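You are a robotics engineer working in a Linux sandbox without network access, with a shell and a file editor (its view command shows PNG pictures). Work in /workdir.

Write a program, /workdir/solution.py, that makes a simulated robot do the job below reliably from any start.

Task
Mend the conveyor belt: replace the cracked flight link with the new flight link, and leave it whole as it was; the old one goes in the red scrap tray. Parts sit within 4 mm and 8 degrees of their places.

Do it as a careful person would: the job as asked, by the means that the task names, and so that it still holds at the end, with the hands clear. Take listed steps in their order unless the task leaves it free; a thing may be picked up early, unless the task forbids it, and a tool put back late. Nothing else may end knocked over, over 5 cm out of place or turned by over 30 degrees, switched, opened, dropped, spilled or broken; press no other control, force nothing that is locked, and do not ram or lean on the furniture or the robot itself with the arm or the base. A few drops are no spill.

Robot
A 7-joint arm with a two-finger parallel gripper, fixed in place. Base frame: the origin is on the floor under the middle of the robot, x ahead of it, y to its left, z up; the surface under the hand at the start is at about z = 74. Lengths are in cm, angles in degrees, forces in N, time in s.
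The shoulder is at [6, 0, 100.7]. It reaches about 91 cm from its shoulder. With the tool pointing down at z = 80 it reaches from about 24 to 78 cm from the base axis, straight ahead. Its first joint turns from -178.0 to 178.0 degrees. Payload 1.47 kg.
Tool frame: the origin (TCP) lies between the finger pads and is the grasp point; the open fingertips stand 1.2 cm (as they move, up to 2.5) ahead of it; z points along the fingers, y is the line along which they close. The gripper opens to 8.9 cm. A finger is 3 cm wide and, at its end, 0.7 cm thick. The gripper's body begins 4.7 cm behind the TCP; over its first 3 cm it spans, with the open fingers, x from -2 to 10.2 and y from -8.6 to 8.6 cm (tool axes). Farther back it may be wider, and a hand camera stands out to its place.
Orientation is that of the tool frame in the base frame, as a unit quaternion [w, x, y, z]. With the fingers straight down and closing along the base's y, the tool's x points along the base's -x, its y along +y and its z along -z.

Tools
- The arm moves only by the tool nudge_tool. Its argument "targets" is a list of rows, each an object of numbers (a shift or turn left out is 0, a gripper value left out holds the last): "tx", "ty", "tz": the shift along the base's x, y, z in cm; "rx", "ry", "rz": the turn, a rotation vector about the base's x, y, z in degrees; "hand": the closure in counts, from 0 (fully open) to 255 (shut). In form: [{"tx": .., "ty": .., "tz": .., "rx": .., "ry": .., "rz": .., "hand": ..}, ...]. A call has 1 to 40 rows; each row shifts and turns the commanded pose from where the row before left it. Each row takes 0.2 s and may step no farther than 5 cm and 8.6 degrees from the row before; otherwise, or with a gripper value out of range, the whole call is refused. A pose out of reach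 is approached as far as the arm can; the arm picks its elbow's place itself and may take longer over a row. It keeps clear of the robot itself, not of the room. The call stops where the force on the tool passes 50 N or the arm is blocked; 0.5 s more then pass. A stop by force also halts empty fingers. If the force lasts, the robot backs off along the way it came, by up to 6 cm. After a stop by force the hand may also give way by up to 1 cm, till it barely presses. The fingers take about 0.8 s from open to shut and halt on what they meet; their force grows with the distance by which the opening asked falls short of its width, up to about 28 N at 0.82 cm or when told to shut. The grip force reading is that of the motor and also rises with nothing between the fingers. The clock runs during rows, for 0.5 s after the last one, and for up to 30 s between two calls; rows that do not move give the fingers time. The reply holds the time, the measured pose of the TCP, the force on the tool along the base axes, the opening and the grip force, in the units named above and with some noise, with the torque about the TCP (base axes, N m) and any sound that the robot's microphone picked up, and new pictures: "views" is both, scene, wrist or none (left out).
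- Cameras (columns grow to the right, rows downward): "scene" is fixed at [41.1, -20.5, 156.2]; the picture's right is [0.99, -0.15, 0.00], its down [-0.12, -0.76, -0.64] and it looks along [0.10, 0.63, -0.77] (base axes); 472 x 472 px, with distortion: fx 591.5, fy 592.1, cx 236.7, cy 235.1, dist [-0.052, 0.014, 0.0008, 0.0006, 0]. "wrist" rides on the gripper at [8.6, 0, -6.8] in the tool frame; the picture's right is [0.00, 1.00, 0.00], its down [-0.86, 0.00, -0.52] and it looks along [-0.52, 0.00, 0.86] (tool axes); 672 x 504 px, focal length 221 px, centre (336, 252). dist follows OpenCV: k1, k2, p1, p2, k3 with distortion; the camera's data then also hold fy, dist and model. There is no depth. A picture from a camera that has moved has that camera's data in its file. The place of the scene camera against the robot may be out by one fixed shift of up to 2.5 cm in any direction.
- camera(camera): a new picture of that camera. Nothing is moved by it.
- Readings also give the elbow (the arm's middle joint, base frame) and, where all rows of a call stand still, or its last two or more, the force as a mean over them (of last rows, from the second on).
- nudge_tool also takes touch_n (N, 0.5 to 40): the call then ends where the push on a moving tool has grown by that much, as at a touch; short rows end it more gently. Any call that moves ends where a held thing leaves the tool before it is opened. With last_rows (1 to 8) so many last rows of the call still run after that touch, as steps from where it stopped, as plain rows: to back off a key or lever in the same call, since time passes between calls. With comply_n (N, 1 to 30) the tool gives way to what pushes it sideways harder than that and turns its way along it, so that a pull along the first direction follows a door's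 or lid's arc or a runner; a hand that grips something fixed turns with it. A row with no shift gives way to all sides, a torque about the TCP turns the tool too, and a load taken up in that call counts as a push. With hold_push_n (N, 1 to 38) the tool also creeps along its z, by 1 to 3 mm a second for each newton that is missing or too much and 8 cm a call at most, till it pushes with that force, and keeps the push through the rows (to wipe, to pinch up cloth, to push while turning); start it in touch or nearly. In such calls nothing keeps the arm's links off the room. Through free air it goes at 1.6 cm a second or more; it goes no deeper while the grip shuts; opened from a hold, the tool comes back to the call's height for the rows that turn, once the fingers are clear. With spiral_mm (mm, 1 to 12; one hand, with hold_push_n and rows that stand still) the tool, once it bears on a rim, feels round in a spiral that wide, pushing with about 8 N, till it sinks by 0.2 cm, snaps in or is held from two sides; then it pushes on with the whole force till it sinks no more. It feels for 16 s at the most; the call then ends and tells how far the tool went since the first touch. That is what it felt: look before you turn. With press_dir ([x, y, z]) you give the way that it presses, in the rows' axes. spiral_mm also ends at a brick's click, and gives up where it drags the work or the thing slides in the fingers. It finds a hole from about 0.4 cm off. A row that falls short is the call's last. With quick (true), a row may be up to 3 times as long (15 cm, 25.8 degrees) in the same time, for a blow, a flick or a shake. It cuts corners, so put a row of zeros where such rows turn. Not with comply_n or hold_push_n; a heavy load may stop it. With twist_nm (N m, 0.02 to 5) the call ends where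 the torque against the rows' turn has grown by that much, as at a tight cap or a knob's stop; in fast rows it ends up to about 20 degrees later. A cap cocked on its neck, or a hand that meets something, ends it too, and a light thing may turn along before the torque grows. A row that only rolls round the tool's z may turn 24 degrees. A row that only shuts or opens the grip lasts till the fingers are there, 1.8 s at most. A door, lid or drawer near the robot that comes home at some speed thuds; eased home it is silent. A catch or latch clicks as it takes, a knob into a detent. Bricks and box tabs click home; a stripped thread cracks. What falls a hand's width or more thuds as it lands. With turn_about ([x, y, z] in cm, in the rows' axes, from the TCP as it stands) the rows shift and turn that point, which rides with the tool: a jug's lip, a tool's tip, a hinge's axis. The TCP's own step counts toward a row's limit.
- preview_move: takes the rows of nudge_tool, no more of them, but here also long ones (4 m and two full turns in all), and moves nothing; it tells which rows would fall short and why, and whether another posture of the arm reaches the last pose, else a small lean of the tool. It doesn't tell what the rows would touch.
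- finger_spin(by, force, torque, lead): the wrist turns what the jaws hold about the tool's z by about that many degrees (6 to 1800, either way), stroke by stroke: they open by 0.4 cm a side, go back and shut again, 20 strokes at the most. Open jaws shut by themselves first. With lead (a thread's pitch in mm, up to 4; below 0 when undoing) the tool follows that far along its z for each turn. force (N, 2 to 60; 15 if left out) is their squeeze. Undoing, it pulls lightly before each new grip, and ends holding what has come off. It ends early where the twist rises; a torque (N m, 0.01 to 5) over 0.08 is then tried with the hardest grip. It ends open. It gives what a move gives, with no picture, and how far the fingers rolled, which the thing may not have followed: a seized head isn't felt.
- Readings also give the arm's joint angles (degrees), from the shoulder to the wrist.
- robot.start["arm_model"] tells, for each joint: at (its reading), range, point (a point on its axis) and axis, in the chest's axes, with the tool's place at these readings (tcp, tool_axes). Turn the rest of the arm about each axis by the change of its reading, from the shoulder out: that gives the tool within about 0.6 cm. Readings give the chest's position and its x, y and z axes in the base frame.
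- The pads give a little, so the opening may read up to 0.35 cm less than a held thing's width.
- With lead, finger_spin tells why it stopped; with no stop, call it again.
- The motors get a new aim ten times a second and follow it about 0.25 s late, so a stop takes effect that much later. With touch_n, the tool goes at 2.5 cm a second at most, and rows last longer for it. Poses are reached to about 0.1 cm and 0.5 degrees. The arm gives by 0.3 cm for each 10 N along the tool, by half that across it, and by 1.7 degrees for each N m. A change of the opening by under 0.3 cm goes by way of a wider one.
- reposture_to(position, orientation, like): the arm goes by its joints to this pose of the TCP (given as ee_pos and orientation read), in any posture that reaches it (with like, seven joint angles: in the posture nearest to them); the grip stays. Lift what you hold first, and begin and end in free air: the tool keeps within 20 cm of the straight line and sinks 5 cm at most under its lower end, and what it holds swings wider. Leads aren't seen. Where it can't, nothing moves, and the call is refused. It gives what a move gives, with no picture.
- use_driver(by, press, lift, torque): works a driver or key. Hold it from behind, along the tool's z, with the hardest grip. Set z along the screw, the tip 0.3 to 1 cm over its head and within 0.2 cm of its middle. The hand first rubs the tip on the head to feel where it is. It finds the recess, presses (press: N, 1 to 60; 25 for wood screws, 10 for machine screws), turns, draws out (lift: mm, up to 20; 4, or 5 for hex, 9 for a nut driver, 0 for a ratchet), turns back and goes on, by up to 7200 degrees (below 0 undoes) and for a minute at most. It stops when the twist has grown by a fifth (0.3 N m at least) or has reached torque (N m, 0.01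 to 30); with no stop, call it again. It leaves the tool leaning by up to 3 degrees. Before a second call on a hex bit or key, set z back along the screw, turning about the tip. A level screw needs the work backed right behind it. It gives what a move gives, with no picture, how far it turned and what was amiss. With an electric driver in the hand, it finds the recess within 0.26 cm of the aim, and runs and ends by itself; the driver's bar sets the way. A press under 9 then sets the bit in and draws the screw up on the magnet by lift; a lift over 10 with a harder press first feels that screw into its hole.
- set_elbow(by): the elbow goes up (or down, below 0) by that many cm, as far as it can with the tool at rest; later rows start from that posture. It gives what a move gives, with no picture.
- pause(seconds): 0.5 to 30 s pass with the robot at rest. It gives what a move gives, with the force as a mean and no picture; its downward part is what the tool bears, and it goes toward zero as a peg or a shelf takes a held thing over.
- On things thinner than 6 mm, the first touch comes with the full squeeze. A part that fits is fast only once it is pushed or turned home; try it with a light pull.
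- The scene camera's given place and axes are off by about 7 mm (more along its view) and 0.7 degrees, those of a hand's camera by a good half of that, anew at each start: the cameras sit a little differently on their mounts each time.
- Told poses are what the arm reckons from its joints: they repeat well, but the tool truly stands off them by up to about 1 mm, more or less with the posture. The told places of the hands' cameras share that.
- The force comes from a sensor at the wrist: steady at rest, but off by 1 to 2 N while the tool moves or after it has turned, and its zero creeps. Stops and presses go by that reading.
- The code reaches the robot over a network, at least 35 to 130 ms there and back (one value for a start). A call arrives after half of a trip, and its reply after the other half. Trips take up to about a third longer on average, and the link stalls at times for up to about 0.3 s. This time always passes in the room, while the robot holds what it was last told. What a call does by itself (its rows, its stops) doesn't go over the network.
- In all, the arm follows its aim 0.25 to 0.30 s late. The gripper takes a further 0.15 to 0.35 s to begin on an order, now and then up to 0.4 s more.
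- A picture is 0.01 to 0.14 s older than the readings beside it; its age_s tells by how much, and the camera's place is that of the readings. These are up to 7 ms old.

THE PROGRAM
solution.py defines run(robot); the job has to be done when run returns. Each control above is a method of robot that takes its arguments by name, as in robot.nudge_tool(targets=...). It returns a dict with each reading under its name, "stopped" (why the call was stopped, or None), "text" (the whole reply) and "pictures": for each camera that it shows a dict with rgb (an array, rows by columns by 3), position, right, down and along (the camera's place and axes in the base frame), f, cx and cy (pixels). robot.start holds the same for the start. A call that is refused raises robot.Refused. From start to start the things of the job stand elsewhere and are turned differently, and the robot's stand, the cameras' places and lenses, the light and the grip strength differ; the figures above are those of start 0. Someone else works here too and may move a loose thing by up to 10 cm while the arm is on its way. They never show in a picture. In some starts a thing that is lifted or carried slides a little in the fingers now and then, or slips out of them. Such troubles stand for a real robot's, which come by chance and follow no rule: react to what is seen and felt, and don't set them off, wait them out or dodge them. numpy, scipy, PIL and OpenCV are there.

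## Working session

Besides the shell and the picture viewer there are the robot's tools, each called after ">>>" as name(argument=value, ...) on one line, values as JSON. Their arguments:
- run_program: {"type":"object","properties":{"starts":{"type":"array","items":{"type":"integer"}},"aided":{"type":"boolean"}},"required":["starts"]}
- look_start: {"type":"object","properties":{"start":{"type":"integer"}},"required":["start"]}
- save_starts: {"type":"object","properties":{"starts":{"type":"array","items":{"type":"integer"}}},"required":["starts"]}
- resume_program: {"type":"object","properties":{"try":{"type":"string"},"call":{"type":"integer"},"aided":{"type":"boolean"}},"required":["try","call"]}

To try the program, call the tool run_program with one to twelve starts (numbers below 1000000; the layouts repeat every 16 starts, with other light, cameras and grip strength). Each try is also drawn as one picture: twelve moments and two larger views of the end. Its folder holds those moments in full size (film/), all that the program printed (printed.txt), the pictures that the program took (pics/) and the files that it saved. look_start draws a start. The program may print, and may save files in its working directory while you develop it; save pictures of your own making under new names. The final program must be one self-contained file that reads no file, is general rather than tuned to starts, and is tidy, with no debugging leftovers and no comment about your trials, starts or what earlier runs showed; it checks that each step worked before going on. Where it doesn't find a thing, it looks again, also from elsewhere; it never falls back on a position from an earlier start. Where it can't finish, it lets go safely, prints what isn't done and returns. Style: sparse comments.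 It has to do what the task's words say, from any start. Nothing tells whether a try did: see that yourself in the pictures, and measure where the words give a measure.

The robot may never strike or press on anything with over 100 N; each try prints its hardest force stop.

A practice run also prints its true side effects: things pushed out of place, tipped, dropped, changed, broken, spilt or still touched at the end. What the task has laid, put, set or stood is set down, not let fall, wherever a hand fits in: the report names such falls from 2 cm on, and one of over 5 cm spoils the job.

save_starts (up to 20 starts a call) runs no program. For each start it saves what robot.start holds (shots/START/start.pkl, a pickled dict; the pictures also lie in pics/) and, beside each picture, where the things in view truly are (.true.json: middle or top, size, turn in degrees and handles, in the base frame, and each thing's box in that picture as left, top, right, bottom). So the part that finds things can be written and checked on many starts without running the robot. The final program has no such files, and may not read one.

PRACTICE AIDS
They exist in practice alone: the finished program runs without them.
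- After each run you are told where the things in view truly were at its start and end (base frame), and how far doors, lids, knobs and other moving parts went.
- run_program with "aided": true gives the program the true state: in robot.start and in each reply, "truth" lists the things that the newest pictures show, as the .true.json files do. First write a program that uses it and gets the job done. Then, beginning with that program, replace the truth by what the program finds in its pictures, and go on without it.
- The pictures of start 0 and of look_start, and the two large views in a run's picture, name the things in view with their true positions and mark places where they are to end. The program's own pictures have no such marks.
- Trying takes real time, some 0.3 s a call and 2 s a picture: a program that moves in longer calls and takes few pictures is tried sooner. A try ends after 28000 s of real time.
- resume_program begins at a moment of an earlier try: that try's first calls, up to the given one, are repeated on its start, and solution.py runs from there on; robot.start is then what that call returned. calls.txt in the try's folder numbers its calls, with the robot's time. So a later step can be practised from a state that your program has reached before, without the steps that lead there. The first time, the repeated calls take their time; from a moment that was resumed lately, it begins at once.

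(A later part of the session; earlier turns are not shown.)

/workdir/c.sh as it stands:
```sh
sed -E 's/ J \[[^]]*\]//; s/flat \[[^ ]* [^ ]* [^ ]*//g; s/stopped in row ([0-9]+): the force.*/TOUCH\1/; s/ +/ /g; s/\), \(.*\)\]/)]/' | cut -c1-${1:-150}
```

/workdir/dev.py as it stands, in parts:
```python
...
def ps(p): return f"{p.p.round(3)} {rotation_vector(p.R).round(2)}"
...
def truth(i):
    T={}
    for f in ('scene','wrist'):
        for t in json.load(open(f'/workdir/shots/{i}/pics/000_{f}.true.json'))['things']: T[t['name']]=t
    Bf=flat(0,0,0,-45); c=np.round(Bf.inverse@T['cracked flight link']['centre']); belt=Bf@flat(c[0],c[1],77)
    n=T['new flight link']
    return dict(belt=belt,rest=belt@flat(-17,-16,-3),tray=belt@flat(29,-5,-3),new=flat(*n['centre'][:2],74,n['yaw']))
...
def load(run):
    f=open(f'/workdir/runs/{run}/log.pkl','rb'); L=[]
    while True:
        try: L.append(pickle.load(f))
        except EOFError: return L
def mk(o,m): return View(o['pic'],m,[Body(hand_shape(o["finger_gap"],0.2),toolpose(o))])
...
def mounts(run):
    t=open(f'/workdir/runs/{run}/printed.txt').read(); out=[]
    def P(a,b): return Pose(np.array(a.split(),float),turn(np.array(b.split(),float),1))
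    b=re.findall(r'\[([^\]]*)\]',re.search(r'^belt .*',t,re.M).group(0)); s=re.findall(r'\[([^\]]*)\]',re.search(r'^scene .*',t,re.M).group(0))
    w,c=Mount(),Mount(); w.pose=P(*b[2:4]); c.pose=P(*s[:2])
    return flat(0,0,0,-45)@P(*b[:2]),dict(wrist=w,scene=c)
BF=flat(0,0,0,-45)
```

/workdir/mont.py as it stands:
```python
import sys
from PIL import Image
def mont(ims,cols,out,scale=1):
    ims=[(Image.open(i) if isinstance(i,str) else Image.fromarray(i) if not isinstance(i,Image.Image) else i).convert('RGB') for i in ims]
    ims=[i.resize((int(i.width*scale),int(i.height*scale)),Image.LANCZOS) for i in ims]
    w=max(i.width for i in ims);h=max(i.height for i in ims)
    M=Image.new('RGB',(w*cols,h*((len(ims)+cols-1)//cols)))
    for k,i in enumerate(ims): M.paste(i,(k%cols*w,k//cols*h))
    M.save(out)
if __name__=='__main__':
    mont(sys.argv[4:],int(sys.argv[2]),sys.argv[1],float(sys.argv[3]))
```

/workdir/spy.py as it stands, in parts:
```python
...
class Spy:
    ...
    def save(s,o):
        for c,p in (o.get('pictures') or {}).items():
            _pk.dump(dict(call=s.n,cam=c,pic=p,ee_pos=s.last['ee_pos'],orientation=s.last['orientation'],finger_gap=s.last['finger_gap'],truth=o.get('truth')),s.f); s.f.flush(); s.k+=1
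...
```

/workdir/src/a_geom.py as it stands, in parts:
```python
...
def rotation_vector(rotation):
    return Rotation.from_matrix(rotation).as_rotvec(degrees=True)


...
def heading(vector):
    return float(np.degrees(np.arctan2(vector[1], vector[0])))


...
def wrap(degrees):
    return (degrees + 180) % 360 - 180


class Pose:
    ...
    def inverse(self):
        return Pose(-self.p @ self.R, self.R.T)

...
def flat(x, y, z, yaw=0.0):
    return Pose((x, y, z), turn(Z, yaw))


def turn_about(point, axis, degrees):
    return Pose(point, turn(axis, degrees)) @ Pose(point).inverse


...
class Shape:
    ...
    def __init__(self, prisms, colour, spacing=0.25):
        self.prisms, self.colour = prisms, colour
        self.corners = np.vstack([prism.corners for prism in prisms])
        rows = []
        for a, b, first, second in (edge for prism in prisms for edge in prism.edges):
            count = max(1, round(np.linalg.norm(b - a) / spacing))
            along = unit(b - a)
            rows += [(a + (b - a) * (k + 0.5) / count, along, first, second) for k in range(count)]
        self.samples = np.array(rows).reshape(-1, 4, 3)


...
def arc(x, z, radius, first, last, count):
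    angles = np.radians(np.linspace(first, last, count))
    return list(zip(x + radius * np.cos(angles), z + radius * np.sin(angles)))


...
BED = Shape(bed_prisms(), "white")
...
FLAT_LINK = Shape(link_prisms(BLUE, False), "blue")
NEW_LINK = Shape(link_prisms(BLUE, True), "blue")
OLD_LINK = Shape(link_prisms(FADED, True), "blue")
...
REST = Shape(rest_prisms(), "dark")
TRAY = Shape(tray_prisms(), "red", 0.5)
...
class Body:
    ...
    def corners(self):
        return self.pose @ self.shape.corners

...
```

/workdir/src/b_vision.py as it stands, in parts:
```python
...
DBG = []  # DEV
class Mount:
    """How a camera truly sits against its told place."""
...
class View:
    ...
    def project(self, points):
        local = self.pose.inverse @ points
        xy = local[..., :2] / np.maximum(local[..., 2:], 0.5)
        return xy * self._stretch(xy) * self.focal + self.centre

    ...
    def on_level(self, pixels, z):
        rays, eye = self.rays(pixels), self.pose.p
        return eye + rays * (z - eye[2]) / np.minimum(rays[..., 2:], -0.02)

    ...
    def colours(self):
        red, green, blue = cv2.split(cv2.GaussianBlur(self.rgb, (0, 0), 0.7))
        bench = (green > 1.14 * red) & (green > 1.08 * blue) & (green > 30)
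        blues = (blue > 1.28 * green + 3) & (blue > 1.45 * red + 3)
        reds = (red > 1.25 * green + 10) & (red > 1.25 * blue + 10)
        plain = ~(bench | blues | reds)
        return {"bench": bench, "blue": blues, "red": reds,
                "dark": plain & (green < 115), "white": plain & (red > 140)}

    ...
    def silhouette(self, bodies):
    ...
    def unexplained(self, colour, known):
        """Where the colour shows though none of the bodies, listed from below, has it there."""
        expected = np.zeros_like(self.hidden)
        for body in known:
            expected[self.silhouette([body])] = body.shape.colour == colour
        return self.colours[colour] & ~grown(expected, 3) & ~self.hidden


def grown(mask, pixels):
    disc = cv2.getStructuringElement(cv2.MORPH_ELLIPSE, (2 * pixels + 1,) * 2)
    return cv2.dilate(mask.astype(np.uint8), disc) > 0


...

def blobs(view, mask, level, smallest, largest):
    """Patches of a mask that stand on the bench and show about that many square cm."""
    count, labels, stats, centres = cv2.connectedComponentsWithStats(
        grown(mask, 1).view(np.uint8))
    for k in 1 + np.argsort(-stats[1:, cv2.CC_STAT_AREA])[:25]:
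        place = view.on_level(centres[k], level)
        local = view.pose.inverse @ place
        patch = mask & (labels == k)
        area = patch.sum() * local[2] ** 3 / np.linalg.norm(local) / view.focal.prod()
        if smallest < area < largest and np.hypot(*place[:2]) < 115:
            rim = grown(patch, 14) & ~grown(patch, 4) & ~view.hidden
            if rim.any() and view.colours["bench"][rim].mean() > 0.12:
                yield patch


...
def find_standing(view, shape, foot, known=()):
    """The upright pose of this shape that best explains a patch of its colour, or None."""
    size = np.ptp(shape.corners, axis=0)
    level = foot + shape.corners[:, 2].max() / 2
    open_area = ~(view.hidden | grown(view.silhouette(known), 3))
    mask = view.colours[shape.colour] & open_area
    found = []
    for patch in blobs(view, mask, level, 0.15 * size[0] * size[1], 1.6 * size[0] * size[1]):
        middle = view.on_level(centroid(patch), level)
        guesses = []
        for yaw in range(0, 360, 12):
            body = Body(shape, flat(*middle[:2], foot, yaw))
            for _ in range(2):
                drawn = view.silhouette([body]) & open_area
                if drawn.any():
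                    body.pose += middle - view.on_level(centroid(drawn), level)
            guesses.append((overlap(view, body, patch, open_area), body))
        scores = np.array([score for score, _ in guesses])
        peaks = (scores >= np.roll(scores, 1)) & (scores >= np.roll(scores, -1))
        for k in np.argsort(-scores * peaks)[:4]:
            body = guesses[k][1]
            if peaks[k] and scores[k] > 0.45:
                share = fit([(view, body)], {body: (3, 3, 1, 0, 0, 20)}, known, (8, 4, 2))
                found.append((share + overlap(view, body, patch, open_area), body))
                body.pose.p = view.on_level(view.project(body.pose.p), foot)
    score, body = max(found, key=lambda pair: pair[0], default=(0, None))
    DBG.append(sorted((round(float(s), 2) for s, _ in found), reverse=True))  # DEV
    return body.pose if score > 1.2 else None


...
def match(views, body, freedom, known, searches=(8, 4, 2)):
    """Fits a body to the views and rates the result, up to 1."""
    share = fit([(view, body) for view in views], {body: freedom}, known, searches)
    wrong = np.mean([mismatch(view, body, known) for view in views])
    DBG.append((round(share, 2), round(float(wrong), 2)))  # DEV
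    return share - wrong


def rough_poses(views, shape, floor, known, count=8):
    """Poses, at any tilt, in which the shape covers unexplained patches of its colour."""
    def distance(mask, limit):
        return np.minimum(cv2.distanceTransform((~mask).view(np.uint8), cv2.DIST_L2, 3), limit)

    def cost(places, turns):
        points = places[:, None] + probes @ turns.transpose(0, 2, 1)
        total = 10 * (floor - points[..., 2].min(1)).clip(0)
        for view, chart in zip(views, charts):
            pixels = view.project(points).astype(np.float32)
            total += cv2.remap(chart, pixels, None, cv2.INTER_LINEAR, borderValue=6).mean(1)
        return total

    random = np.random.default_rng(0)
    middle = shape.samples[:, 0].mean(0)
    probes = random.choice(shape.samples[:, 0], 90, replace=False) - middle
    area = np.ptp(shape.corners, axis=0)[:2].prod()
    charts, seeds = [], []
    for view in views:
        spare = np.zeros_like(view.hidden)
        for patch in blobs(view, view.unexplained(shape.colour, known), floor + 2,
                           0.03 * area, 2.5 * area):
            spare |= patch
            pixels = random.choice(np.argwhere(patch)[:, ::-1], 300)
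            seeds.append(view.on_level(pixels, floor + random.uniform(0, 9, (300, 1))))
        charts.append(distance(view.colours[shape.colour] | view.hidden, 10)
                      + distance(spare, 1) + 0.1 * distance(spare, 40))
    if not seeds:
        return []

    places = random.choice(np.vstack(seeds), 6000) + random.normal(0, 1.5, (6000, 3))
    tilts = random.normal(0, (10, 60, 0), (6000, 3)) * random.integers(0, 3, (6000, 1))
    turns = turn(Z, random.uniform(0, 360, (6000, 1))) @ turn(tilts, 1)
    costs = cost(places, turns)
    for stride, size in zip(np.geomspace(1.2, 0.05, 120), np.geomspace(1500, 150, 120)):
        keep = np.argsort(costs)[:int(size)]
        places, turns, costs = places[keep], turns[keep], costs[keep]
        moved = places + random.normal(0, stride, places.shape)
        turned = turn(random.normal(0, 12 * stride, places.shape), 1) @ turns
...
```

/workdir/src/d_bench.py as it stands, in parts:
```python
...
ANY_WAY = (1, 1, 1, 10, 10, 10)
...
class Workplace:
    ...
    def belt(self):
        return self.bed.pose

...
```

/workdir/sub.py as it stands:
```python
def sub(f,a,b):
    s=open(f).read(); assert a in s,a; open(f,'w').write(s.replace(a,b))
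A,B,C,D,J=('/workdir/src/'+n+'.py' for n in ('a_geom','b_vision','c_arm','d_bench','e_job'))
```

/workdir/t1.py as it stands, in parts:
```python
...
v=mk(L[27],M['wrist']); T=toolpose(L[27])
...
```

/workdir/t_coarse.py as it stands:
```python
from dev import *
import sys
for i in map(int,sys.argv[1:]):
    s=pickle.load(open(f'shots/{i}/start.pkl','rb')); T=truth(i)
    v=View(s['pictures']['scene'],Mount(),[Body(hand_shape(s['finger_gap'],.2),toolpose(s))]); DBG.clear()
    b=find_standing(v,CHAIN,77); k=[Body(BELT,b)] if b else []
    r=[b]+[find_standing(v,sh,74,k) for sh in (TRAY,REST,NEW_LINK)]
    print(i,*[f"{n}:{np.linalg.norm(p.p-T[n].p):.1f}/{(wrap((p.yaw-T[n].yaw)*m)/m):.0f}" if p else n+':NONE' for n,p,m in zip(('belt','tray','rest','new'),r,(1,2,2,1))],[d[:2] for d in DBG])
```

```bash
cd /workdir && cat > t2.py <<'E'
from dev import *
import sys
run=sys.argv[1]; L=load(run); belt,M=mounts(run)
ims=[]
for k in map(int,sys.argv[2:]):
    o=L[k]; ims.append(np.asarray(o['pic']['rgb'],np.uint8))
from PIL import Image
n=len(ims); c=min(n,3); r=(n+c-1)//c
W=np.zeros((504*r,672*c,3),np.uint8)
for i,im in enumerate(ims): W[504*(i//c):504*(i//c)+im.shape[0],672*(i%c):672*(i%c)+im.shape[1]]=im
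Image.fromarray(W).resize((int(672*c*.75),int(504*r*.75))).save('/tmp/v.png')
E
python3 t2.py 013_start22 37 38 39; cat t1.py
```

```text
from dev import *
belt,M=mounts('010_start9'); L=load('010_start9')
known=[Body(BED,belt),Body(TRAY,belt@flat(29,-5,-3)),Body(REST,belt@flat(-17,-16,-3))]+[Body(FLAT_LINK,belt@flat(5*k,0,0)) for k in(-2,-1,1,2)]
views=[mk(L[k],M[L[k]['cam']]) for k in (27,28,29)]
t=time.time(); R=rough_poses(views,NEW_LINK,74,known); print(time.time()-t)
for r in R:
    b=Body(NEW_LINK,r); t=time.time(); m=match(views,b,ANY_WAY,known); print(ps(BF.inverse@r),'->',ps(BF.inverse@b.pose),DBG[-1],round(time.time()-t,2))
t=time.time(); R=rough_poses(views,ROD,74,known); print(time.time()-t)
for r in R:
    b=Body(ROD,r); t=time.time(); m=match(views,b,ANY_WAY,known); print(ps(BF.inverse@unrolled(r)),'->',ps(BF.inverse@unrolled(b.pose)),DBG[-1],round(time.time()-t,2))
belt,M=mounts('010_start1'); L=load('010_start1')
known=[Body(BED,belt)]+[Body(FLAT_LINK,belt@flat(5*k,0,0)) for k in(-2,-1,1,2)]
v=mk(L[27],M['wrist']); T=toolpose(L[27])
for sl in [Pose((x, 0, z)) for x in (0, -0.6, 0.6) for z in (0, 0.7, 1.4)]+[turn_about(Z, Y, swing) + 0.4 * Z for swing in (-16, -8, 8, 16)]:
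    b=Body(NEW_LINK,T@sl@downward(0,0,5).inverse); t=time.time(); match([v],b,(0.5, 1, 1, 5, 0.5, 0.5),known); print(ps(b.pose.inverse@T@Pose(R=FINGERS_DOWN)),DBG[-1],round(time.time()-t,2))
```

View /tmp/v.png

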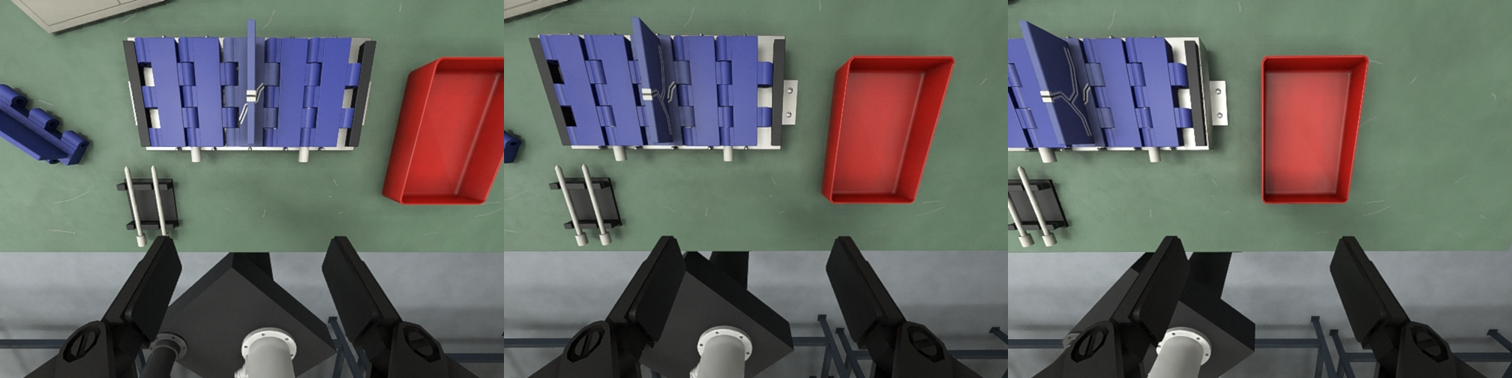

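```bash
cd /workdir && cat > t3.py <<'E'
from dev import *
s=pickle.load(open('/workdir/shots/6/start.pkl','rb')); m=s['arm_model']
def fk(q):
    T=Pose()
    for i in range(7):
        T=T@turn_about(m['point'][i],np.array(m['axis'][i]),q[i]-m['at'][i])
        if i==2: el=T@m['point'][3]
    return T@Pose(m['tcp'],np.array(m['tool_axes']).T), el
if __name__=='__main__':
  for r in sorted(glob.glob('runs/009_*')+glob.glob('runs/01[023]_*')):
    J=np.array([[int(x) for x in g.split(',')] for g in re.findall(r' J \[([^\]]*)\]',open(r+'/printed.txt').read())])
    if len(J): print(r[5:],'min',J.min(0),'max',J.max(0),'elbow z',round(min(fk(q)[1][2] for q in J)))
E
python3 t3.py; awk '/STEP put the cracked/,0' runs/013_start23/printed.txt | ./c.sh 170 | sed -n 10,50p
```

```text
009_start1 min [   4  -23   -1   65  -33    8 -134] max [ 43  58  38 165  34  70  65] elbow z 12
009_start3 min [ 14   1 -17  56  -9  11 -71] max [ 72  62  18 133  24  69 143] elbow z 9
009_start4 min [ 28   3 -20  43 -29  11 -95] max [ 71  73  22 130   6  68  66] elbow z 4
010_start1 min [   3  -23    0   64  -34    8 -133] max [ 43  58  38 165  35  71  64] elbow z 12
010_start10 min [ 27   2 -28  46 -11  11 -71] max [ 74  66  16 131  11  70  59] elbow z 7
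010_start11 min [ 16 -18 -11  65  -7   6 -80] max [ 67  52  21 153  22  65  64] elbow z 14
010_start2 min [ 27  -5 -26  56  -7   8 -74] max [ 73  58   8 142  12  67  62] elbow z 11
010_start4 min [ 26   3 -21  45 -34  11 -93] max [ 70  72  26 131   5  73  66] elbow z 5
010_start5 min [ 30  -5 -22  48  -9   8 -69] max [ 76  66  13 142  11  71  68] elbow z 7
010_start6 min [ 26 -26 -11  93 -19   5 -70] max [ 89  39  24 162  13  55 119] elbow z 20
010_start7 min [ 37  -5 -22  49 -15   9 -62] max [ 82  64   6 141  13  70  74] elbow z 8
010_start8 min [  6 -15  -7  77  -9   8 -81] max [ 58  47  26 155  29  61  79] elbow z 16
010_start9 min [ 20 -17 -19  77  -4   6 -81] max [ 74  47   5 153  21  64 108] elbow z 16
012_start1 min [  -6  -28  -55   65  -27    8 -160] max [ 65  56  30 165  35  74  64] elbow z 13
012_start10 min [ 27 -24 -29  45 -12  12 -96] max [ 88  70  15 134  11  71  59] elbow z 5
012_start12 min [  31  -26  -29   80  -22    8 -140] max [ 78  48  28 144  11  80  69] elbow z 16
012_start13 min [  22  -28  -31   98  -13    5 -142] max [ 67  35  12 163  13  85  69] elbow z 21
012_start2 min [  25  -19  -38   63  -12    8 -161] max [ 73  56  10 144  12  72  62] elbow z 12
012_start9 min [  23  -34  -60   77  -29    6 -145] max [ 88  47  10 154  21  88 108] elbow z 16
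013_start0 min [  25  -19  -31   49  -16    7 -122] max [ 90  60   6 144  18  79  71] elbow z 10
013_start14 min [  23  -27  -54   87  -22    5 -158] max [ 79  41  31 164  13  72  81] elbow z 19
013_start15 min [  -4  -25  -55   78  -43   -3 -145] max [118  44  28 166  32  72  75] elbow z 18
013_start22 min [  55  -42 -146   98  -60   14 -125] max [170 110   1 163  92 130  64] elbow z -7
013_start23 min [  34  -18  -51   61  -19    8 -143] max [ 92  39   6 144  22  82  71] elbow z 20
 #98 pic 30 wrist crack[-5.02, 65.97, 82.5]y-1t0
adopt cracked link [(0.55, 0.0)] [-4.96 65.76 79.66] [-1.25 0.12 -0.72]
held [-0.08 -0.1 4.81] [ 1.63 -0.39 0.39]
 #99 t177.8 [-5.03, 65.75, 84.98] F [0.0, 0.0, -1.1] g 0.79 
INJECT 8 15 0.0
 #101 t182.8 [23.1, 60.0, 83.9] F [-0.3, 0.3, 0.0] g 0.0 the held thing left the tool 
MISHAP the held thing left the tool
 #102 t184.6 [23.11, 59.99, 83.9] F [-0.2, 0.4, 0.0] g 1.19 
 #103 t186.0 [23.08, 59.88, 87.89] F [-0.2, 0.2, -0.1] g 1.19 
 #104 t189.6 [12.18, 53.85, 93.79] F [-0.1, 1.1, 1.1] g 8.89 
 #105 pic 31 wrist crack[14.0, 61.52, 76.9]y-7t6 red s[24.11, 61.02, 76.0]y0t0
 #106 t192.1 [23.2, 53.9, 93.9] F [-0.1, 1.3, 1.0] g 8.89 
 #107 pic 32 wrist 
 #108 t194.6 [34.22, 53.83, 93.86] F [-0.4, 1.2, 1.0] g 8.89 
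 #109 pic 33 wrist 
adopt cracked link [(0.11, 0.01)] None
 #110 t204.6 [-41.09, 58.82, 100.84] F [-0.4, 1.7, 1.2] g 8.89 
 #111 pic 34 wrist 
 #112 t207.0 [-30.04, 58.86, 100.87] F [-0.4, 1.5, 1.3] g 8.89 
 #113 pic 35 wrist 
 #114 t209.5 [-19.03, 58.88, 100.89] F [-0.4, 1.6, 1.3] g 8.89 
 #115 pic 36 wrist 
adopt cracked link [(0.35, 0.02)] None
 #116 t214.6 [-16.02, 58.84, 100.82] F [-0.4, 1.5, 1.3] g 8.89 
 #117 pic 37 wrist 
 #118 t217.0 [-4.96, 58.84, 100.88] F [-0.5, 1.5, 1.4] g 8.89 
 #119 pic 38 wrist 
 #120 t219.5 [5.92, 58.88, 100.92] F [-0.4, 1.6, 1.4] g 8.89 
 #121 pic 39 wrist 
adopt cracked link [(0.23, 0.09)] None
 #122 t224.8 [8.95, 58.87, 100.78] F [-0.4, 1.5, 1.2] g 8.89 
 #123 pic 40 wrist 
 #124 t227.3 [20.01, 58.83, 100.88] F [-0.5, 1.5, 1.2] g 8.89 
 #125 pic 41 wrist 
 #126 t229.8 [30.93, 58.9, 100.84] F [-0.5, 1.5, 1.5] g 8.89 
 #127 pic 42 wrist 
adopt cracked link [(0.13, 0.0)] None
MISHAP the cracked link isn't to be seen
 #128 t234.7 [30.91, 58.9, 100.85] F [-0.4, 1.6, 1.5] g 8.89 
 #129 t236.1 [30.97, 57.52, 104.67] F [-0.6, 1.7, 1.4] g 8.89 
 #130 t239.3 [12.16, 53.83, 93.85] F [-0.1, 1.3, 0.8] g 8.89 
```

```bash
cd /workdir && python3 t2.py 013_start23 31 32 33
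```

```text
(no output)
```

View /tmp/v.png

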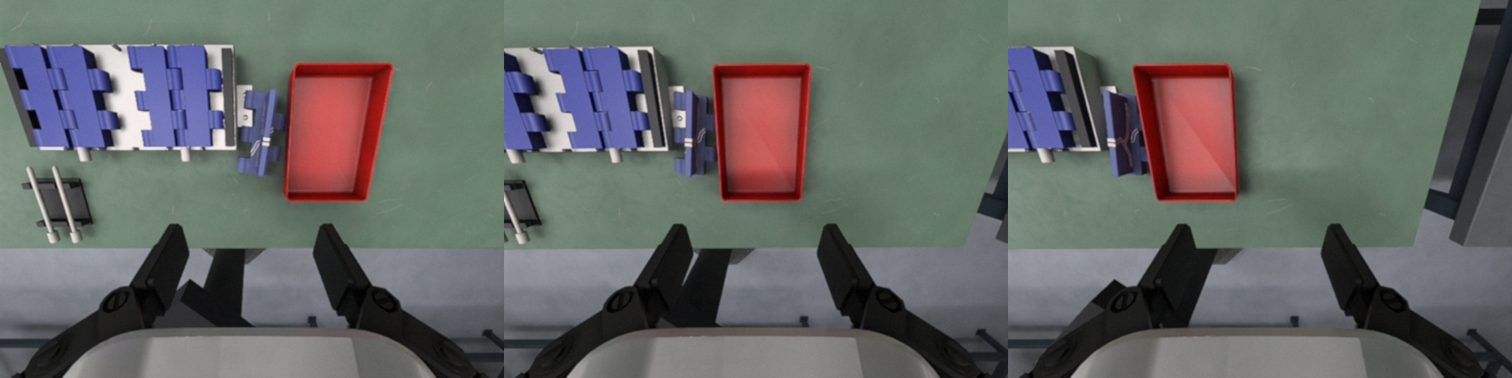

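```bash
cd /workdir && cat > t4.py <<'E'
from dev import *
from PIL import Image
run='013_start23'; belt,M=mounts(run); L=load(run)
known=[Body(BED,belt),Body(TRAY,belt@flat(29,-5,-3)),Body(REST,belt@flat(-17,-16,-3))]+[Body(FLAT_LINK,belt@flat(5*k,0,0)) for k in(-2,-1,1,2)]
views=[mk(L[k],M[L[k]['cam']]) for k in (31,32,33)]
b=Body(OLD_LINK,BF@flat(14,61.5,74.2,-7)); print(match(views,b,ANY_WAY,known),DBG[-1],ps(BF.inverse@b.pose))
ims=[]
for v in views:
    s=v.silhouette([b]); px=v.rgb[s]; print(np.median(px,0),np.percentile(px[:,2]/px[:,1],[10,25,50,75]),np.percentile(px[:,2]/px[:,0],[10,25,50,75]),v.colours['blue'][s].mean())
    im=v.rgb.clip(0,255).astype(np.uint8).copy(); im[v.colours['blue']]=(0,255,255); im[v.unexplained('blue',known)]=(255,255,0); ims.append(im[:330,100:500])
Image.fromarray(np.hstack(ims)).save('/tmp/v.png')
E
python3 t4.py
```

```text
0.4315457975974132 (0.77, 0.34) [13.701 61.426 74.123] [ 0.46  5.52 -7.68]
[ 96.062 109.409 147.692] [1.103 1.284 1.357 1.386] [1.227 1.439 1.542 1.577] 0.621501014198783
[ 76.685  78.283 100.038] [1.044 1.257 1.336 1.373] [1.043 1.21  1.452 1.523] 0.3450108246408187
[63.951 54.841 67.631] [0.868 1.105 1.336 1.485] [0.178 0.978 1.252 1.491] 0.21827492398783804
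```

View /tmp/v.png

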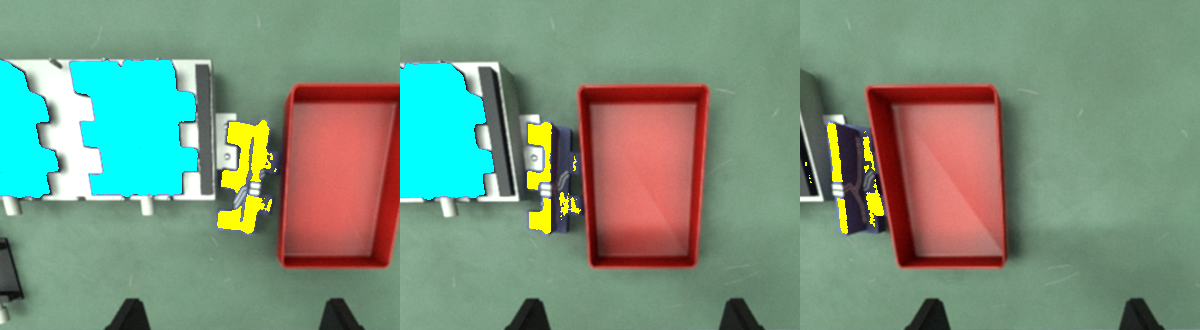

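```bash
cd /workdir && cat > t5.py <<'E'
from dev import *
from PIL import Image
runs=sorted(glob.glob('runs/010_*')+glob.glob('runs/01[23]_*'))
ims=[]
for r in runs[2:]:
    L=load(r[5:]); k=32 if r.endswith('23') else [i for i,o in enumerate(L) if o['cam']=='wrist'][1]
    v=mk(L[k],Mount())
    red,green,blue=cv2.split(cv2.GaussianBlur(v.rgb,(0,0),0.7))
    new=(blue>1.22*green+3)&(blue>1.1*red+3)
    im=v.rgb.clip(0,255).astype(np.uint8); im[new]=(255,255,0); im[v.colours['blue']]=(0,255,255)
    ims.append(cv2.resize(im,None,fx=.4,fy=.4,interpolation=cv2.INTER_AREA))
ims=ims[-18:]
Image.fromarray(np.vstack([np.hstack(ims[i:i+6]) for i in range(0,18,6)])).save('/tmp/v.png')
E
python3 t5.py
```

```text
(no output)
```

View /tmp/v.png

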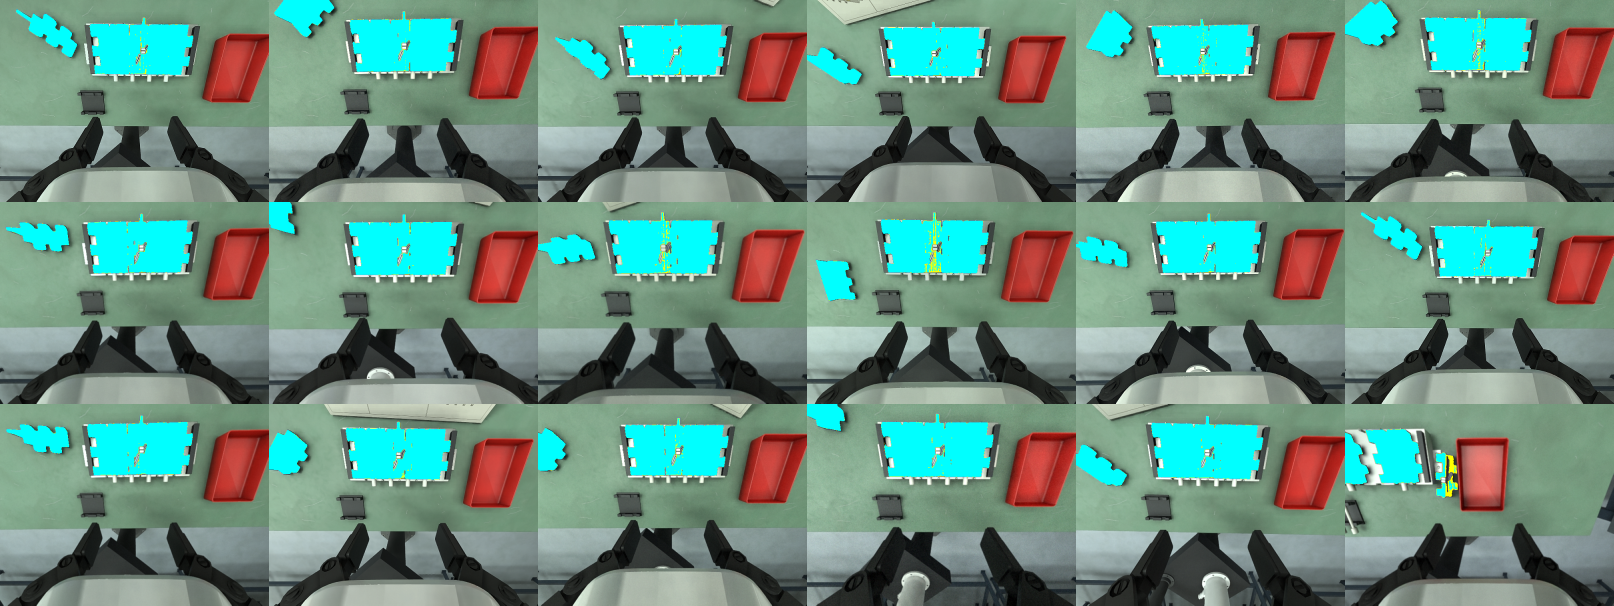

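```bash
cd /workdir && python3 - <<'E'
from sub import *
sub(B,"blues = (blue > 1.28 * green + 3) & (blue > 1.45 * red + 3)","blues = (blue > 1.22 * green + 3) & (blue > 0.7 * red)")
sub(B,'''def blobs(view, mask, level, smallest, largest):
    """Patches of a mask that stand on the bench and show about that many square cm."""
''','''def blobs(view, mask, known, level, smallest, largest):
    """Patches of a mask that lie on the bench or on known things, of about that many square cm."""
    ground = view.colours["bench"] | view.silhouette(known)
''')
sub(B,'view.colours["bench"][rim].mean() > 0.12','ground[rim].mean() > 0.12')
sub(B,"blobs(view, mask, level, 0.15 * size[0] * size[1], 1.6 * size[0] * size[1])","blobs(view, mask, known, level, 0.15 * shape.area, 1.6 * shape.area)")
sub(B,"    size = np.ptp(shape.corners, axis=0)\n","")
sub(B,"    area = np.ptp(shape.corners, axis=0)[:2].prod()\n","")
sub(B,"""known), floor + 2,
                           0.03 * area, 2.5 * area):""","""known), known, floor + 2,
                           0.03 * shape.area, 2.5 * shape.area):""")
sub(A,"""        rows = []
        for a, b""","""        self.area = np.ptp(self.corners, axis=0)[:2].prod()
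        rows = []
        for a, b""")
E
cat > t6.py <<'E'
from dev import *
def test(run,ks,shape,extra=[]):
    belt,M=mounts(run); L=load(run); T=truth(int(run.split('start')[1])%16)
    known=[Body(BED,belt),Body(TRAY,belt@flat(29,-5,-3)),Body(REST,belt@flat(-17,-16,-3))]+[Body(FLAT_LINK,belt@flat(5*k,0,0)) for k in(-2,-1,1,2)]+([Body(NEW_LINK,T['new'])] if shape is OLD_LINK else [])
    views=[mk(L[k],M[L[k]['cam']]) for k in ks]
    t=time.time(); R=rough_poses(views,shape,74,known); print(run,ks,round(time.time()-t,1))
    for r in R:
        b=Body(shape,r); m=match(views,b,ANY_WAY,known); print('  ',ps(BF.inverse@r),'->',ps(BF.inverse@b.pose),DBG[-1])
test('013_start23',(31,32,33),OLD_LINK); test('013_start23',(40,41,42),OLD_LINK); test('013_start22',(37,38,39),OLD_LINK)
E
python3 t6.py; python3 t_coarse.py $(seq 0 15) | cut -c1-200; grep -B3 -A12 "MISHAP the cracked link doesn't" runs/013_start15/printed.txt | ./c.sh
```

```text
013_start23 (31, 32, 33) 1.8
   [12.658 61.603 78.046] [160.56 -11.91  72.46] -> [12.455 61.464 77.602] [157.28 -16.77  75.52] (0.28, 0.18)
   [12.266 61.662 77.596] [  9.73 131.13  -4.34] -> [11.403 61.839 75.826] [  6.68 130.8   -8.79] (0.17, 0.23)
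   [14.057 61.439 75.361] [  0.51 -25.04 -10.07] -> [14.63  61.332 75.466] [ -6.36 -34.84  -5.31] (0.19, 0.2)
   [13.522 61.542 75.109] [-36.94  -0.75 165.95] -> [12.744 61.707 74.742] [-24.57  -7.95 168.04] (0.24, 0.29)
   [14.449 61.269 76.783] [  2.44 -53.11  -6.19] -> [14.417 61.226 76.452] [ -0.2  -53.48  -0.96] (0.2, 0.28)
   [14.092 61.336 76.305] [-77.86  -3.57 155.6 ] -> [14.327 61.184 76.373] [-76.58 -12.03 154.82] (0.15, 0.31)
   [13.671 61.467 74.266] [  1.63   3.68 -10.85] -> [13.699 61.426 74.124] [ 0.47  5.55 -7.67] (0.77, 0.06)
   [13.083 61.58  74.306] [  5.44  -2.41 169.05] -> [13.97  61.394 74.97 ] [ -4.2   -1.94 169.79] (0.17, 0.33)
013_start23 (40, 41, 42) 1.9
   [12.663 61.592 77.923] [159.95  -8.51  72.03] -> [12.766 61.497 78.198] [-160.61    7.9   -77.62] (0.3, 0.21)
   [12.268 61.626 77.473] [  6.99 131.31  -5.5 ] -> [11.716 61.699 75.552] [  9.21 120.12  -4.6 ] (0.27, 0.22)
   [13.725 61.444 74.166] [ 1.7   1.03 -8.52] -> [13.629 61.44  74.09 ] [ 0.19  5.77 -7.74] (0.73, 0.07)
   [13.132 61.533 74.178] [  1.55  -2.55 171.46] -> [13.015 61.52  74.152] [ 18.38  -1.18 171.71] (0.39, 0.35)
   [14.114 61.49  75.46 ] [  1.17 -25.19  -8.38] -> [14.439 61.428 75.757] [  4.44 -27.66  -6.03] (0.28, 0.19)
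   [13.578 61.577 75.206] [-37.5   -1.74 167.53] -> [13.635 61.501 74.437] [-50.91   3.54 164.52] (0.29, 0.29)
   [15.074 61.811 77.796] [146.73  -3.34 -80.08] -> [14.35  61.973 77.255] [144.69   3.25 -86.97] (0.22, 0.26)
   [14.746 61.895 78.292] [  -2.78 -122.12   15.62] -> [14.647 61.612 76.632] [  -2.39 -112.75    9.64] (0.33, 0.26)
013_start22 (37, 38, 39) 2.0
   [ 0.325 55.781 76.472] [ -5.04 -47.19  -3.7 ] -> [ 1.01  55.829 76.618] [ -2.53 -60.9   -5.9 ] (0.2, 0.04)
   [-0.081 55.795 76.032] [-70.6    7.54 161.48] -> [ 0.12  55.743 75.862] [  78.82   -6.34 -158.23] (0.28, 0.06)
   [-1.131 56.134 78.033] [-152.63    0.43  -83.7 ] -> [-1.092 55.869 77.92 ] [-154.44   -5.24  -82.29] (0.38, 0.06)
   [-1.454 56.166 77.529] [  0.34 122.39   7.23] -> [-1.459 55.84  77.167] [ -4.33 118.94   7.52] (0.3, 0.08)
   [ 0.524 56.126 77.611] [-64.88 -20.67 122.37] -> [ 0.011 56.435 76.838] [-57.13 -20.97 128.73] (0.16, 0.1)
   [ 0.756 55.717 77.984] [ 16.91 -53.1  -41.67] -> [ 1.031 55.266 78.175] [ 15.48 -63.22 -38.22] (0.16, 0.08)
   [-0.138 56.028 79.601] [-164.1    -2.25  -66.34] -> [-0.1   55.945 79.481] [-164.37    2.02  -66.5 ] (0.29, 0.08)
   [-0.569 56.025 79.184] [ -1.86 135.93   3.82] -> [-0.52  55.946 79.083] [ -0.72 135.72   3.35] (0.26, 0.11)
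0 belt:0.9/1 tray:1.1/0 rest:1.1/0 new:1.2/0 [[1.84, 1.44], [1.81, 1.81], [1.67, 1.67], [1.89, 1.48]]
1 belt:0.4/-0 tray:0.3/-1 rest:0.5/-0 new:0.6/-0 [[1.81, 1.36], [1.84, 1.84], [1.74, 1.74], [1.78, 0.91]]
2 belt:2.0/1 tray:2.7/0 rest:1.5/1 new:1.5/0 [[1.78, 1.33], [1.65, 1.64], [1.74, 1.74], [1.93, 1.53]]
3 belt:3.3/-0 tray:4.7/0 rest:2.3/0 new:2.3/-0 [[1.76, 1.35], [1.77, 1.77], [1.72, 1.72], [1.91, 1.45]]
4 belt:0.6/-0 tray:1.1/-0 rest:0.2/-0 new:0.6/-1 [[1.8, 1.38], [1.83, 1.83], [1.77, 1.77], [1.83, 0.95]]
5 belt:0.7/-0 tray:1.0/-1 rest:0.9/-0 new:0.7/-0 [[1.83, 1.38], [1.85, 1.85], [1.73, 1.73], [1.91, 1.13]]
6 belt:2.1/0 tray:1.5/0 rest:2.5/0 new:2.8/-0 [[1.82, 1.45], [1.79, 1.79], [1.65, 1.65], [1.8, 1.33]]
7 belt:1.7/-1 tray:1.1/-1 rest:1.8/-1 new:2.4/-1 [[1.81, 1.43], [1.79, 1.79], [1.71, 1.71], [1.84, 1.45]]
8 belt:1.1/-0 tray:1.4/0 rest:1.0/0 new:1.0/0 [[1.86, 1.39], [1.85, 1.85], [1.76, 1.76], [1.9, 0.88]]
9 belt:1.9/-1 tray:2.8/-1 rest:1.4/-1 new:1.2/-1 [[1.79, 1.38], [1.87, 1.87], [1.77, 1.77], [1.91, 1.22]]
10 belt:1.7/-0 tray:1.3/0 rest:1.8/-0 new:2.2/0 [[1.78, 1.42], [1.87, 1.87], [1.66, 1.66], [1.79, 1.4]]
11 belt:2.1/0 tray:2.4/1 rest:1.6/1 new:1.9/0 [[1.77, 1.37], [1.79, 1.79], [1.75, 1.75], [1.79, 0.85]]
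12 belt:1.7/0 tray:0.7/0 rest:2.0/0 new:2.5/0 [[1.74, 1.39], [1.69, 1.69], [1.58, 1.58], [1.83, 1.46]]
13 belt:1.2/-0 tray:1.2/-0 rest:0.9/-0 new:1.2/-0 [[1.68, 1.4], [1.78, 1.78], [1.72, 1.72], [1.92, 1.45]]
14 belt:1.5/-0 tray:2.0/-0 rest:1.3/-0 new:1.0/-0 [[1.8, 1.39], [1.85, 1.85], [1.71, 1.71], [1.78, 0.87]]
15 belt:0.9/0 tray:0.2/-0 rest:1.1/0 new:1.6/-1 [[1.71, 1.46], [1.78, 1.78], [1.56, 1.56], [1.8, 1.44]]
 #121 t222.7 [43.3, 50.28, 84.64] F [0.1, 0.5, -0.4] g 2.05 
 #122 pic 37 wrist crack[43.27, 50.2, 77.1]y0t0
adopt cracked link [(0.21, 0.01)] None
MISHAP the cracked link doesn't lie in the tray
 #123 t224.7 [43.3, 50.3, 84.63] F [0.1, 0.1, -0.2] g 3.25 
 #124 t226.1 [43.25, 50.28, 88.66] F [-0.1, 0.1, 0.1] g 3.25 
 #125 t229.7 [32.32, 43.89, 94.01] F [0.4, 0.1, -0.5] g 8.88 
 #126 pic 38 wrist 
 #127 t232.3 [43.26, 43.84, 94.01] F [0.3, -0.1, -0.6] g 8.88 
 #128 pic 39 wrist 
 #129 t234.8 [54.27, 43.71, 93.99] F [0.1, 0.0, 0.0] g 8.88 
 #130 pic 40 wrist 
adopt cracked link [(0.85, 0.0)] [43.31 50.21 74.41] [0.01 0.1 0. ]
STEP set the new link in the belt
 #131 t239.7 [14.98, 52.01, 86.02] F [0.1, -0.7, -0.3] g 8.88 
 #132 pic 41 wrist 
```

```bash
cd /workdir && python3 - <<'E'
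from sub import *
s=open(B).read(); i=s.index("def rough_poses"); j=s.index("    places = random.choice(np.vstack(seeds)")
s=s[:i]+'''def height_map(bodies, floor):
    """A function that tells, for points, the height of what lies on the bench below them."""
    def cells(points):
        return (5 * points[..., :2] + 600).astype(np.float32)

    heights = np.full((1200, 1200), floor, np.float32)
    parts = [body.pose @ prism.corners for body in bodies for prism in body.shape.prisms]
    for part in sorted(parts, key=lambda corners: corners[:, 2].max()):
        cv2.fillConvexPoly(heights, cv2.convexHull(cells(part)).astype(np.int32), part[:, 2].max())
    heights = cv2.erode(heights, np.ones((5, 5)))
    return lambda points: cv2.remap(heights, cells(points), None, cv2.INTER_NEAREST)


def rough_poses(views, shape, floor, known, count=12):
    """Resting poses, at any tilt, in which the shape covers unexplained patches of its colour."""
    def distance(mask, limit):
        return np.minimum(cv2.distanceTransform((~mask).view(np.uint8), cv2.DIST_L2, 3), limit)

    def cost(places, turns):
        points = places[:, None] + probes @ turns.transpose(0, 2, 1)
        clearance = points[..., 2] - ground(points)
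        total = 5 * (-clearance).clip(0).mean(1) + 0.3 * clearance.min(1).clip(0)
        for view, chart, marks in charts:
            pixels = view.project(points).astype(np.float32)
            total += cv2.remap(chart, pixels, None, cv2.INTER_LINEAR, borderValue=6).mean(1)
            beyond = (marks - (pixels @ compass).max(1)[:, None]).max(2)
            total += 0.5 * beyond.clip(0, 8).mean(1)
        return total

    random = np.random.default_rng(0)
    middle = shape.samples[:, 0].mean(0)
    probes = random.choice(np.vstack([shape.samples[::4, 0], shape.corners]), 110, False) - middle
    compass = np.float32(arc(0, 0, 1, 0, 330, 12)).T
    ground = height_map(known, floor)
    charts, seeds = [], []
    for view in views:
        spare = np.zeros_like(view.hidden)
        for patch in blobs(view, view.unexplained(shape.colour, known), known, floor + 2,
                           0.03 * shape.area, 2.5 * shape.area):
            spare |= patch
            pixels = random.choice(np.argwhere(patch)[:, ::-1], 300)
            seeds.append(view.on_level(pixels, floor + random.uniform(0, 9, (300, 1))))
        if spare.any():
            chart = (distance(view.colours[shape.colour] | view.hidden, 10)
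                     + 0.3 * distance(spare, 1) + 0.03 * distance(spare, 40))
            outline = np.argwhere(spare & grown(~spare, 1))[:, ::-1]
            charts.append((view, chart, np.float32(random.choice(outline, 50)) @ compass))
    if not seeds:
        return []

'''+s[j:]
open(B,'w').write(s)
E
python3 t6.py
```

```text
013_start23 (31, 32, 33) 5.4
   [14.476 61.357 74.99 ] [  0.31 -34.51  -5.59] -> [14.357 61.502 74.133] [  5.03 -39.32 -10.9 ] (0.33, 0.15)
   [13.984 61.413 74.651] [-51.8   -0.47 166.62] -> [14.348 61.495 74.128] [-56.99  -7.27 159.29] (0.24, 0.25)
   [12.766 61.479 77.46 ] [168.87 -12.45  59.13] -> [12.726 61.391 76.964] [-166.76   13.11  -60.16] (0.26, 0.16)
   [12.302 61.555 77.087] [ 10.4  141.12  -0.85] -> [11.397 61.785 75.553] [ 10.24 131.13  -3.09] (0.26, 0.23)
   [13.612 61.409 74.048] [ 0.46  3.94 -9.63] -> [13.7   61.426 74.123] [ 0.46  5.53 -7.68] (0.77, 0.06)
   [13.022 61.509 74.089] [  5.87  -0.68 170.27] -> [13.437 61.464 74.154] [ 12.49  -0.9  171.95] (0.42, 0.33)
   [15.299 61.228 76.141] [ -0.5  -61.64  -8.2 ] -> [15.175 61.274 75.538] [  1.77 -72.39 -10.82] (0.28, 0.22)
   [15.019 61.296 75.615] [-88.35   0.72 147.79] -> [15.227 61.154 75.815] [-105.11   -1.53  134.02] (0.25, 0.25)
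013_start23 (40, 41, 42) 4.6
   [13.885 61.358 74.435] [ -3.16 -11.2   -7.1 ] -> [13.853 61.388 74.44 ] [-1.14 -4.14 -7.96] (0.43, 0.09)
   [13.301 61.428 74.317] [-16.89   4.77 172.02] -> [13.301 61.498 74.955] [-20.63   3.06 171.27] (0.23, 0.34)
   [13.499 61.489 74.345] [ 4.57 13.52 -9.41] -> [13.629 61.441 74.091] [ 0.16  5.78 -7.73] (0.73, 0.07)
   [12.924 61.581 74.488] [ 20.12  -6.8  169.29] -> [13.367 61.472 74.116] [ 12.82  -0.57 171.99] (0.37, 0.37)
   [12.763 61.475 77.54 ] [-169.36   11.3   -58.15] -> [13.03  61.571 76.831] [167.61 -11.54  45.6 ] (0.42, 0.12)
   [12.294 61.548 77.173] [  9.46 141.86   0.76] -> [11.512 61.677 76.545] [ 10.4  137.49  -1.67] (0.31, 0.22)
   [14.55  61.404 75.258] [ -5.75 -37.72  -4.91] -> [13.88  61.411 74.859] [ -2.95 -31.57  -7.35] (0.3, 0.17)
   [14.077 61.433 74.89 ] [-56.64   8.63 165.55] -> [13.682 61.473 74.486] [-52.21   3.68 164.25] (0.3, 0.29)
013_start22 (37, 38, 39) 4.1
   [ 0.226 55.98  76.856] [ 1.11  0.79 -0.9 ] -> [ 0.15  55.867 76.965] [-0.4   0.1  -0.29] (0.79, 0.0)
   [-0.374 55.989 76.864] [  1.24  -1.74 179.09] -> [-0.466 55.93  77.049] [ 10.35  -0.18 179.02] (0.47, 0.06)
   [ 1.607 55.389 77.809] [ -3.46 -31.53 -14.48] -> [ 1.446 55.557 77.477] [ -0.11 -29.47 -15.61] (0.22, 0.02)
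   [ 1.114 55.522 77.495] [-45.25   4.96 159.33] -> [ 1.561 55.408 77.655] [-54.33   7.03 157.59] (0.2, 0.03)
   [-2.245 56.189 80.341] [136.57  -6.99 109.45] -> [-2.284 56.149 79.943] [129.86  -6.3  115.4 ] (0.21, 0.03)
   [-2.375 56.195 79.755] [  5.25 102.46  -5.56] -> [-2.417 56.114 79.588] [ 4.8  99.48 -7.82] (0.17, 0.07)
   [ 1.545 55.959 80.288] [  8.44 -99.12   7.15] -> [ 1.485 56.069 80.277] [   8.02 -104.08    7.43] (0.19, 0.05)
   [ 1.641 55.975 79.697] [ 132.19   11.25 -112.14] -> [ 1.687 56.175 79.374] [ 135.13    8.61 -109.13] (0.25, 0.07)
   [-1.554 56.96  80.665] [142.51  26.06  78.77] -> [-1.582 56.915 80.344] [141.08  29.7   81.32] (0.19, 0.05)
   [-1.855 56.724 80.203] [-21.96 120.1  -18.42] -> [-1.651 56.472 80.228] [-19.48 120.98 -16.48] (0.15, 0.09)
   [-0.47  56.046 78.429] [  -4.27  -19.39 -170.99] -> [-0.322 55.713 78.469] [  -2.64  -22.35 -171.64] (0.18, 0.1)
   [ 0.124 56.124 78.39 ] [-12.92   2.84   7.88] -> [ 0.425 55.788 78.386] [-14.45   3.06   7.61] (0.21, 0.05)
```

```bash
cd /workdir && cat > t7.py <<'E'
from t3 import *
from scipy.optimize import least_squares
def ik(T,q0):
    def f(x):
        q=np.insert(x,2,0); d=T.inverse@fk(q)[0]; return np.r_[d.p,rotation_vector(d.R)]
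    return np.insert(least_squares(f,np.delete(q0,2)).x,2,0)
for q in ([114,20,-60,120,10,47,64],[160,-26,-105,123,-31,54,28],[141,-15,-60,133,-31,46,56],[116,-41,-58,144,-49,55,44],[103,28,-59,113,29,56,-16],[170,40,-123,145,44,51,-27],[130,105,-124,140,86,114,-50]):
    q=np.array(q,float); T,el=fk(q); az=heading(T.p-[6,0,0]); g=ik(T,np.array([az,20,0,100,0,60,wrap(az-heading(T.R[:,0]))]))
    D=np.array([fk(q+(g-q)*s)[0].p-T.p for s in np.linspace(0,1,21)])
    print(q,el.round(0),g.round(0),'dev',np.linalg.norm(D,axis=1).max().round(1),'sink',D[:,2].min().round(1))
E
python3 t7.py; grep -h " #3 t" runs/01[23]_*/printed.txt | cut -c1-120
```

```text
[114.  20. -60. 120.  10.  47.  64.] [ 5. 13. 27.] [ 57.  11.   0. 120. -14.  48.  81.] dev 2.6 sink -2.5
[ 160.  -26. -105.  123.  -31.   54.   28.] [21. -0. 26.] [ 50.   8.   0. 125.   1.  48.   5.] dev 11.4 sink 0.0
[141. -15. -60. 133. -31.  46.  56.] [13.  0. 29.] [ 79.  -8.   0. 134. -13.  41.  43.] dev 1.9 sink -0.0
[116. -41. -58. 144. -49.  55.  44.] [ 18. -13.  24.] [ 52. -21.   0. 148.  -4.  39.  10.] dev 3.9 sink -0.0
[103.  28. -59. 113.  29.  56. -16.] [ 7. 17. 25.] [ 50.  16.   0. 114.   0.  51.   4.] dev 3.4 sink -3.1
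[ 170.   40. -123.  145.   44.   51.  -27.] [-10.   7.  24.] [ 51. -22.   0. 148.  -3.  39.   8.] dev 18.3 sink -16.5
[ 130.  105. -124.  140.   86.  114.  -50.] [-9. 25. -5.] [ 52. -22.   0. 148.  -3.  39.   8.] dev 31.1 sink -20.7
  #3 t4.5 [15.07, 43.38, 95.95] F [-1.1, 0.1, -0.2] g 8.88 J [4, -23, 23, 144, 19, 45, -31]  
  #3 t3.9 [6.65, 57.52, 95.95] F [-0.1, -0.4, 0.3] g 8.88 J [51, 2, -9, 120, 1, 42, -3]  
  #3 t5.0 [1.53, 52.34, 96.0] F [0.6, 0.0, -0.1] g 8.87 J [51, -7, -2, 131, -2, 41, 4]  
  #3 t4.5 [10.05, 41.87, 95.99] F [-0.3, -0.3, -0.5] g 8.88 J [22, -28, 12, 149, 12, 45, -19]  
  #3 t5.3 [3.2, 53.21, 95.96] F [-0.1, 0.7, 0.9] g 8.88 J [49, -5, -3, 129, -1, 42, 1]  
  #3 t5.0 [8.24, 47.07, 95.96] F [-0.7, 3.4, -1.5] g 8.88 J [34, -17, 5, 140, 4, 42, -8]  
  #3 t4.5 [5.99, 53.27, 95.99] F [-2.7, -1.0, 4.5] g 8.88 J [38, -5, 5, 129, 2, 41, -4]  
  #3 t5.0 [8.54, 42.53, 96.02] F [-0.3, 4.7, 3.0] g 8.88 J [23, -27, 14, 148, 12, 44, -16]  
  #3 t3.9 [15.93, 42.97, 95.99] F [-0.3, -0.4, -0.8] g 8.88 J [7, -23, 19, 144, 18, 45, -31]  
  #3 t5.1 [0.92, 43.06, 96.03] F [1.8, -0.1, 0.0] g 8.88 J [70, -27, -19, 147, -14, 44, 15]  
  #3 t5.2 [-5.15, 51.67, 95.99] F [-3.7, 0.4, 1.0] g 8.89 J [66, -6, -8, 130, -6, 42, 16]  
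```

```bash
cd /workdir && cat > solution.py <<'E'
def run(robot):
    o=robot.start; print(o['joint angles'],o['elbow'],o['ee_pos'],o['t'])
    for _ in range(2):
        try:
            o=robot.set_elbow(by=20); print(o['joint angles'],o['elbow'],o['ee_pos'],o['t'],o['text'][-200:])
        except robot.Refused as e: print(e)
E
sed -n 10,14p runs/013_start22/calls.txt | cut -c1-150
```

```text
10 15.4 s nudge_tool
11 15.5 s camera
12 17.2 s nudge_tool
13 17.3 s camera
14 19.4 s nudge_tool
```

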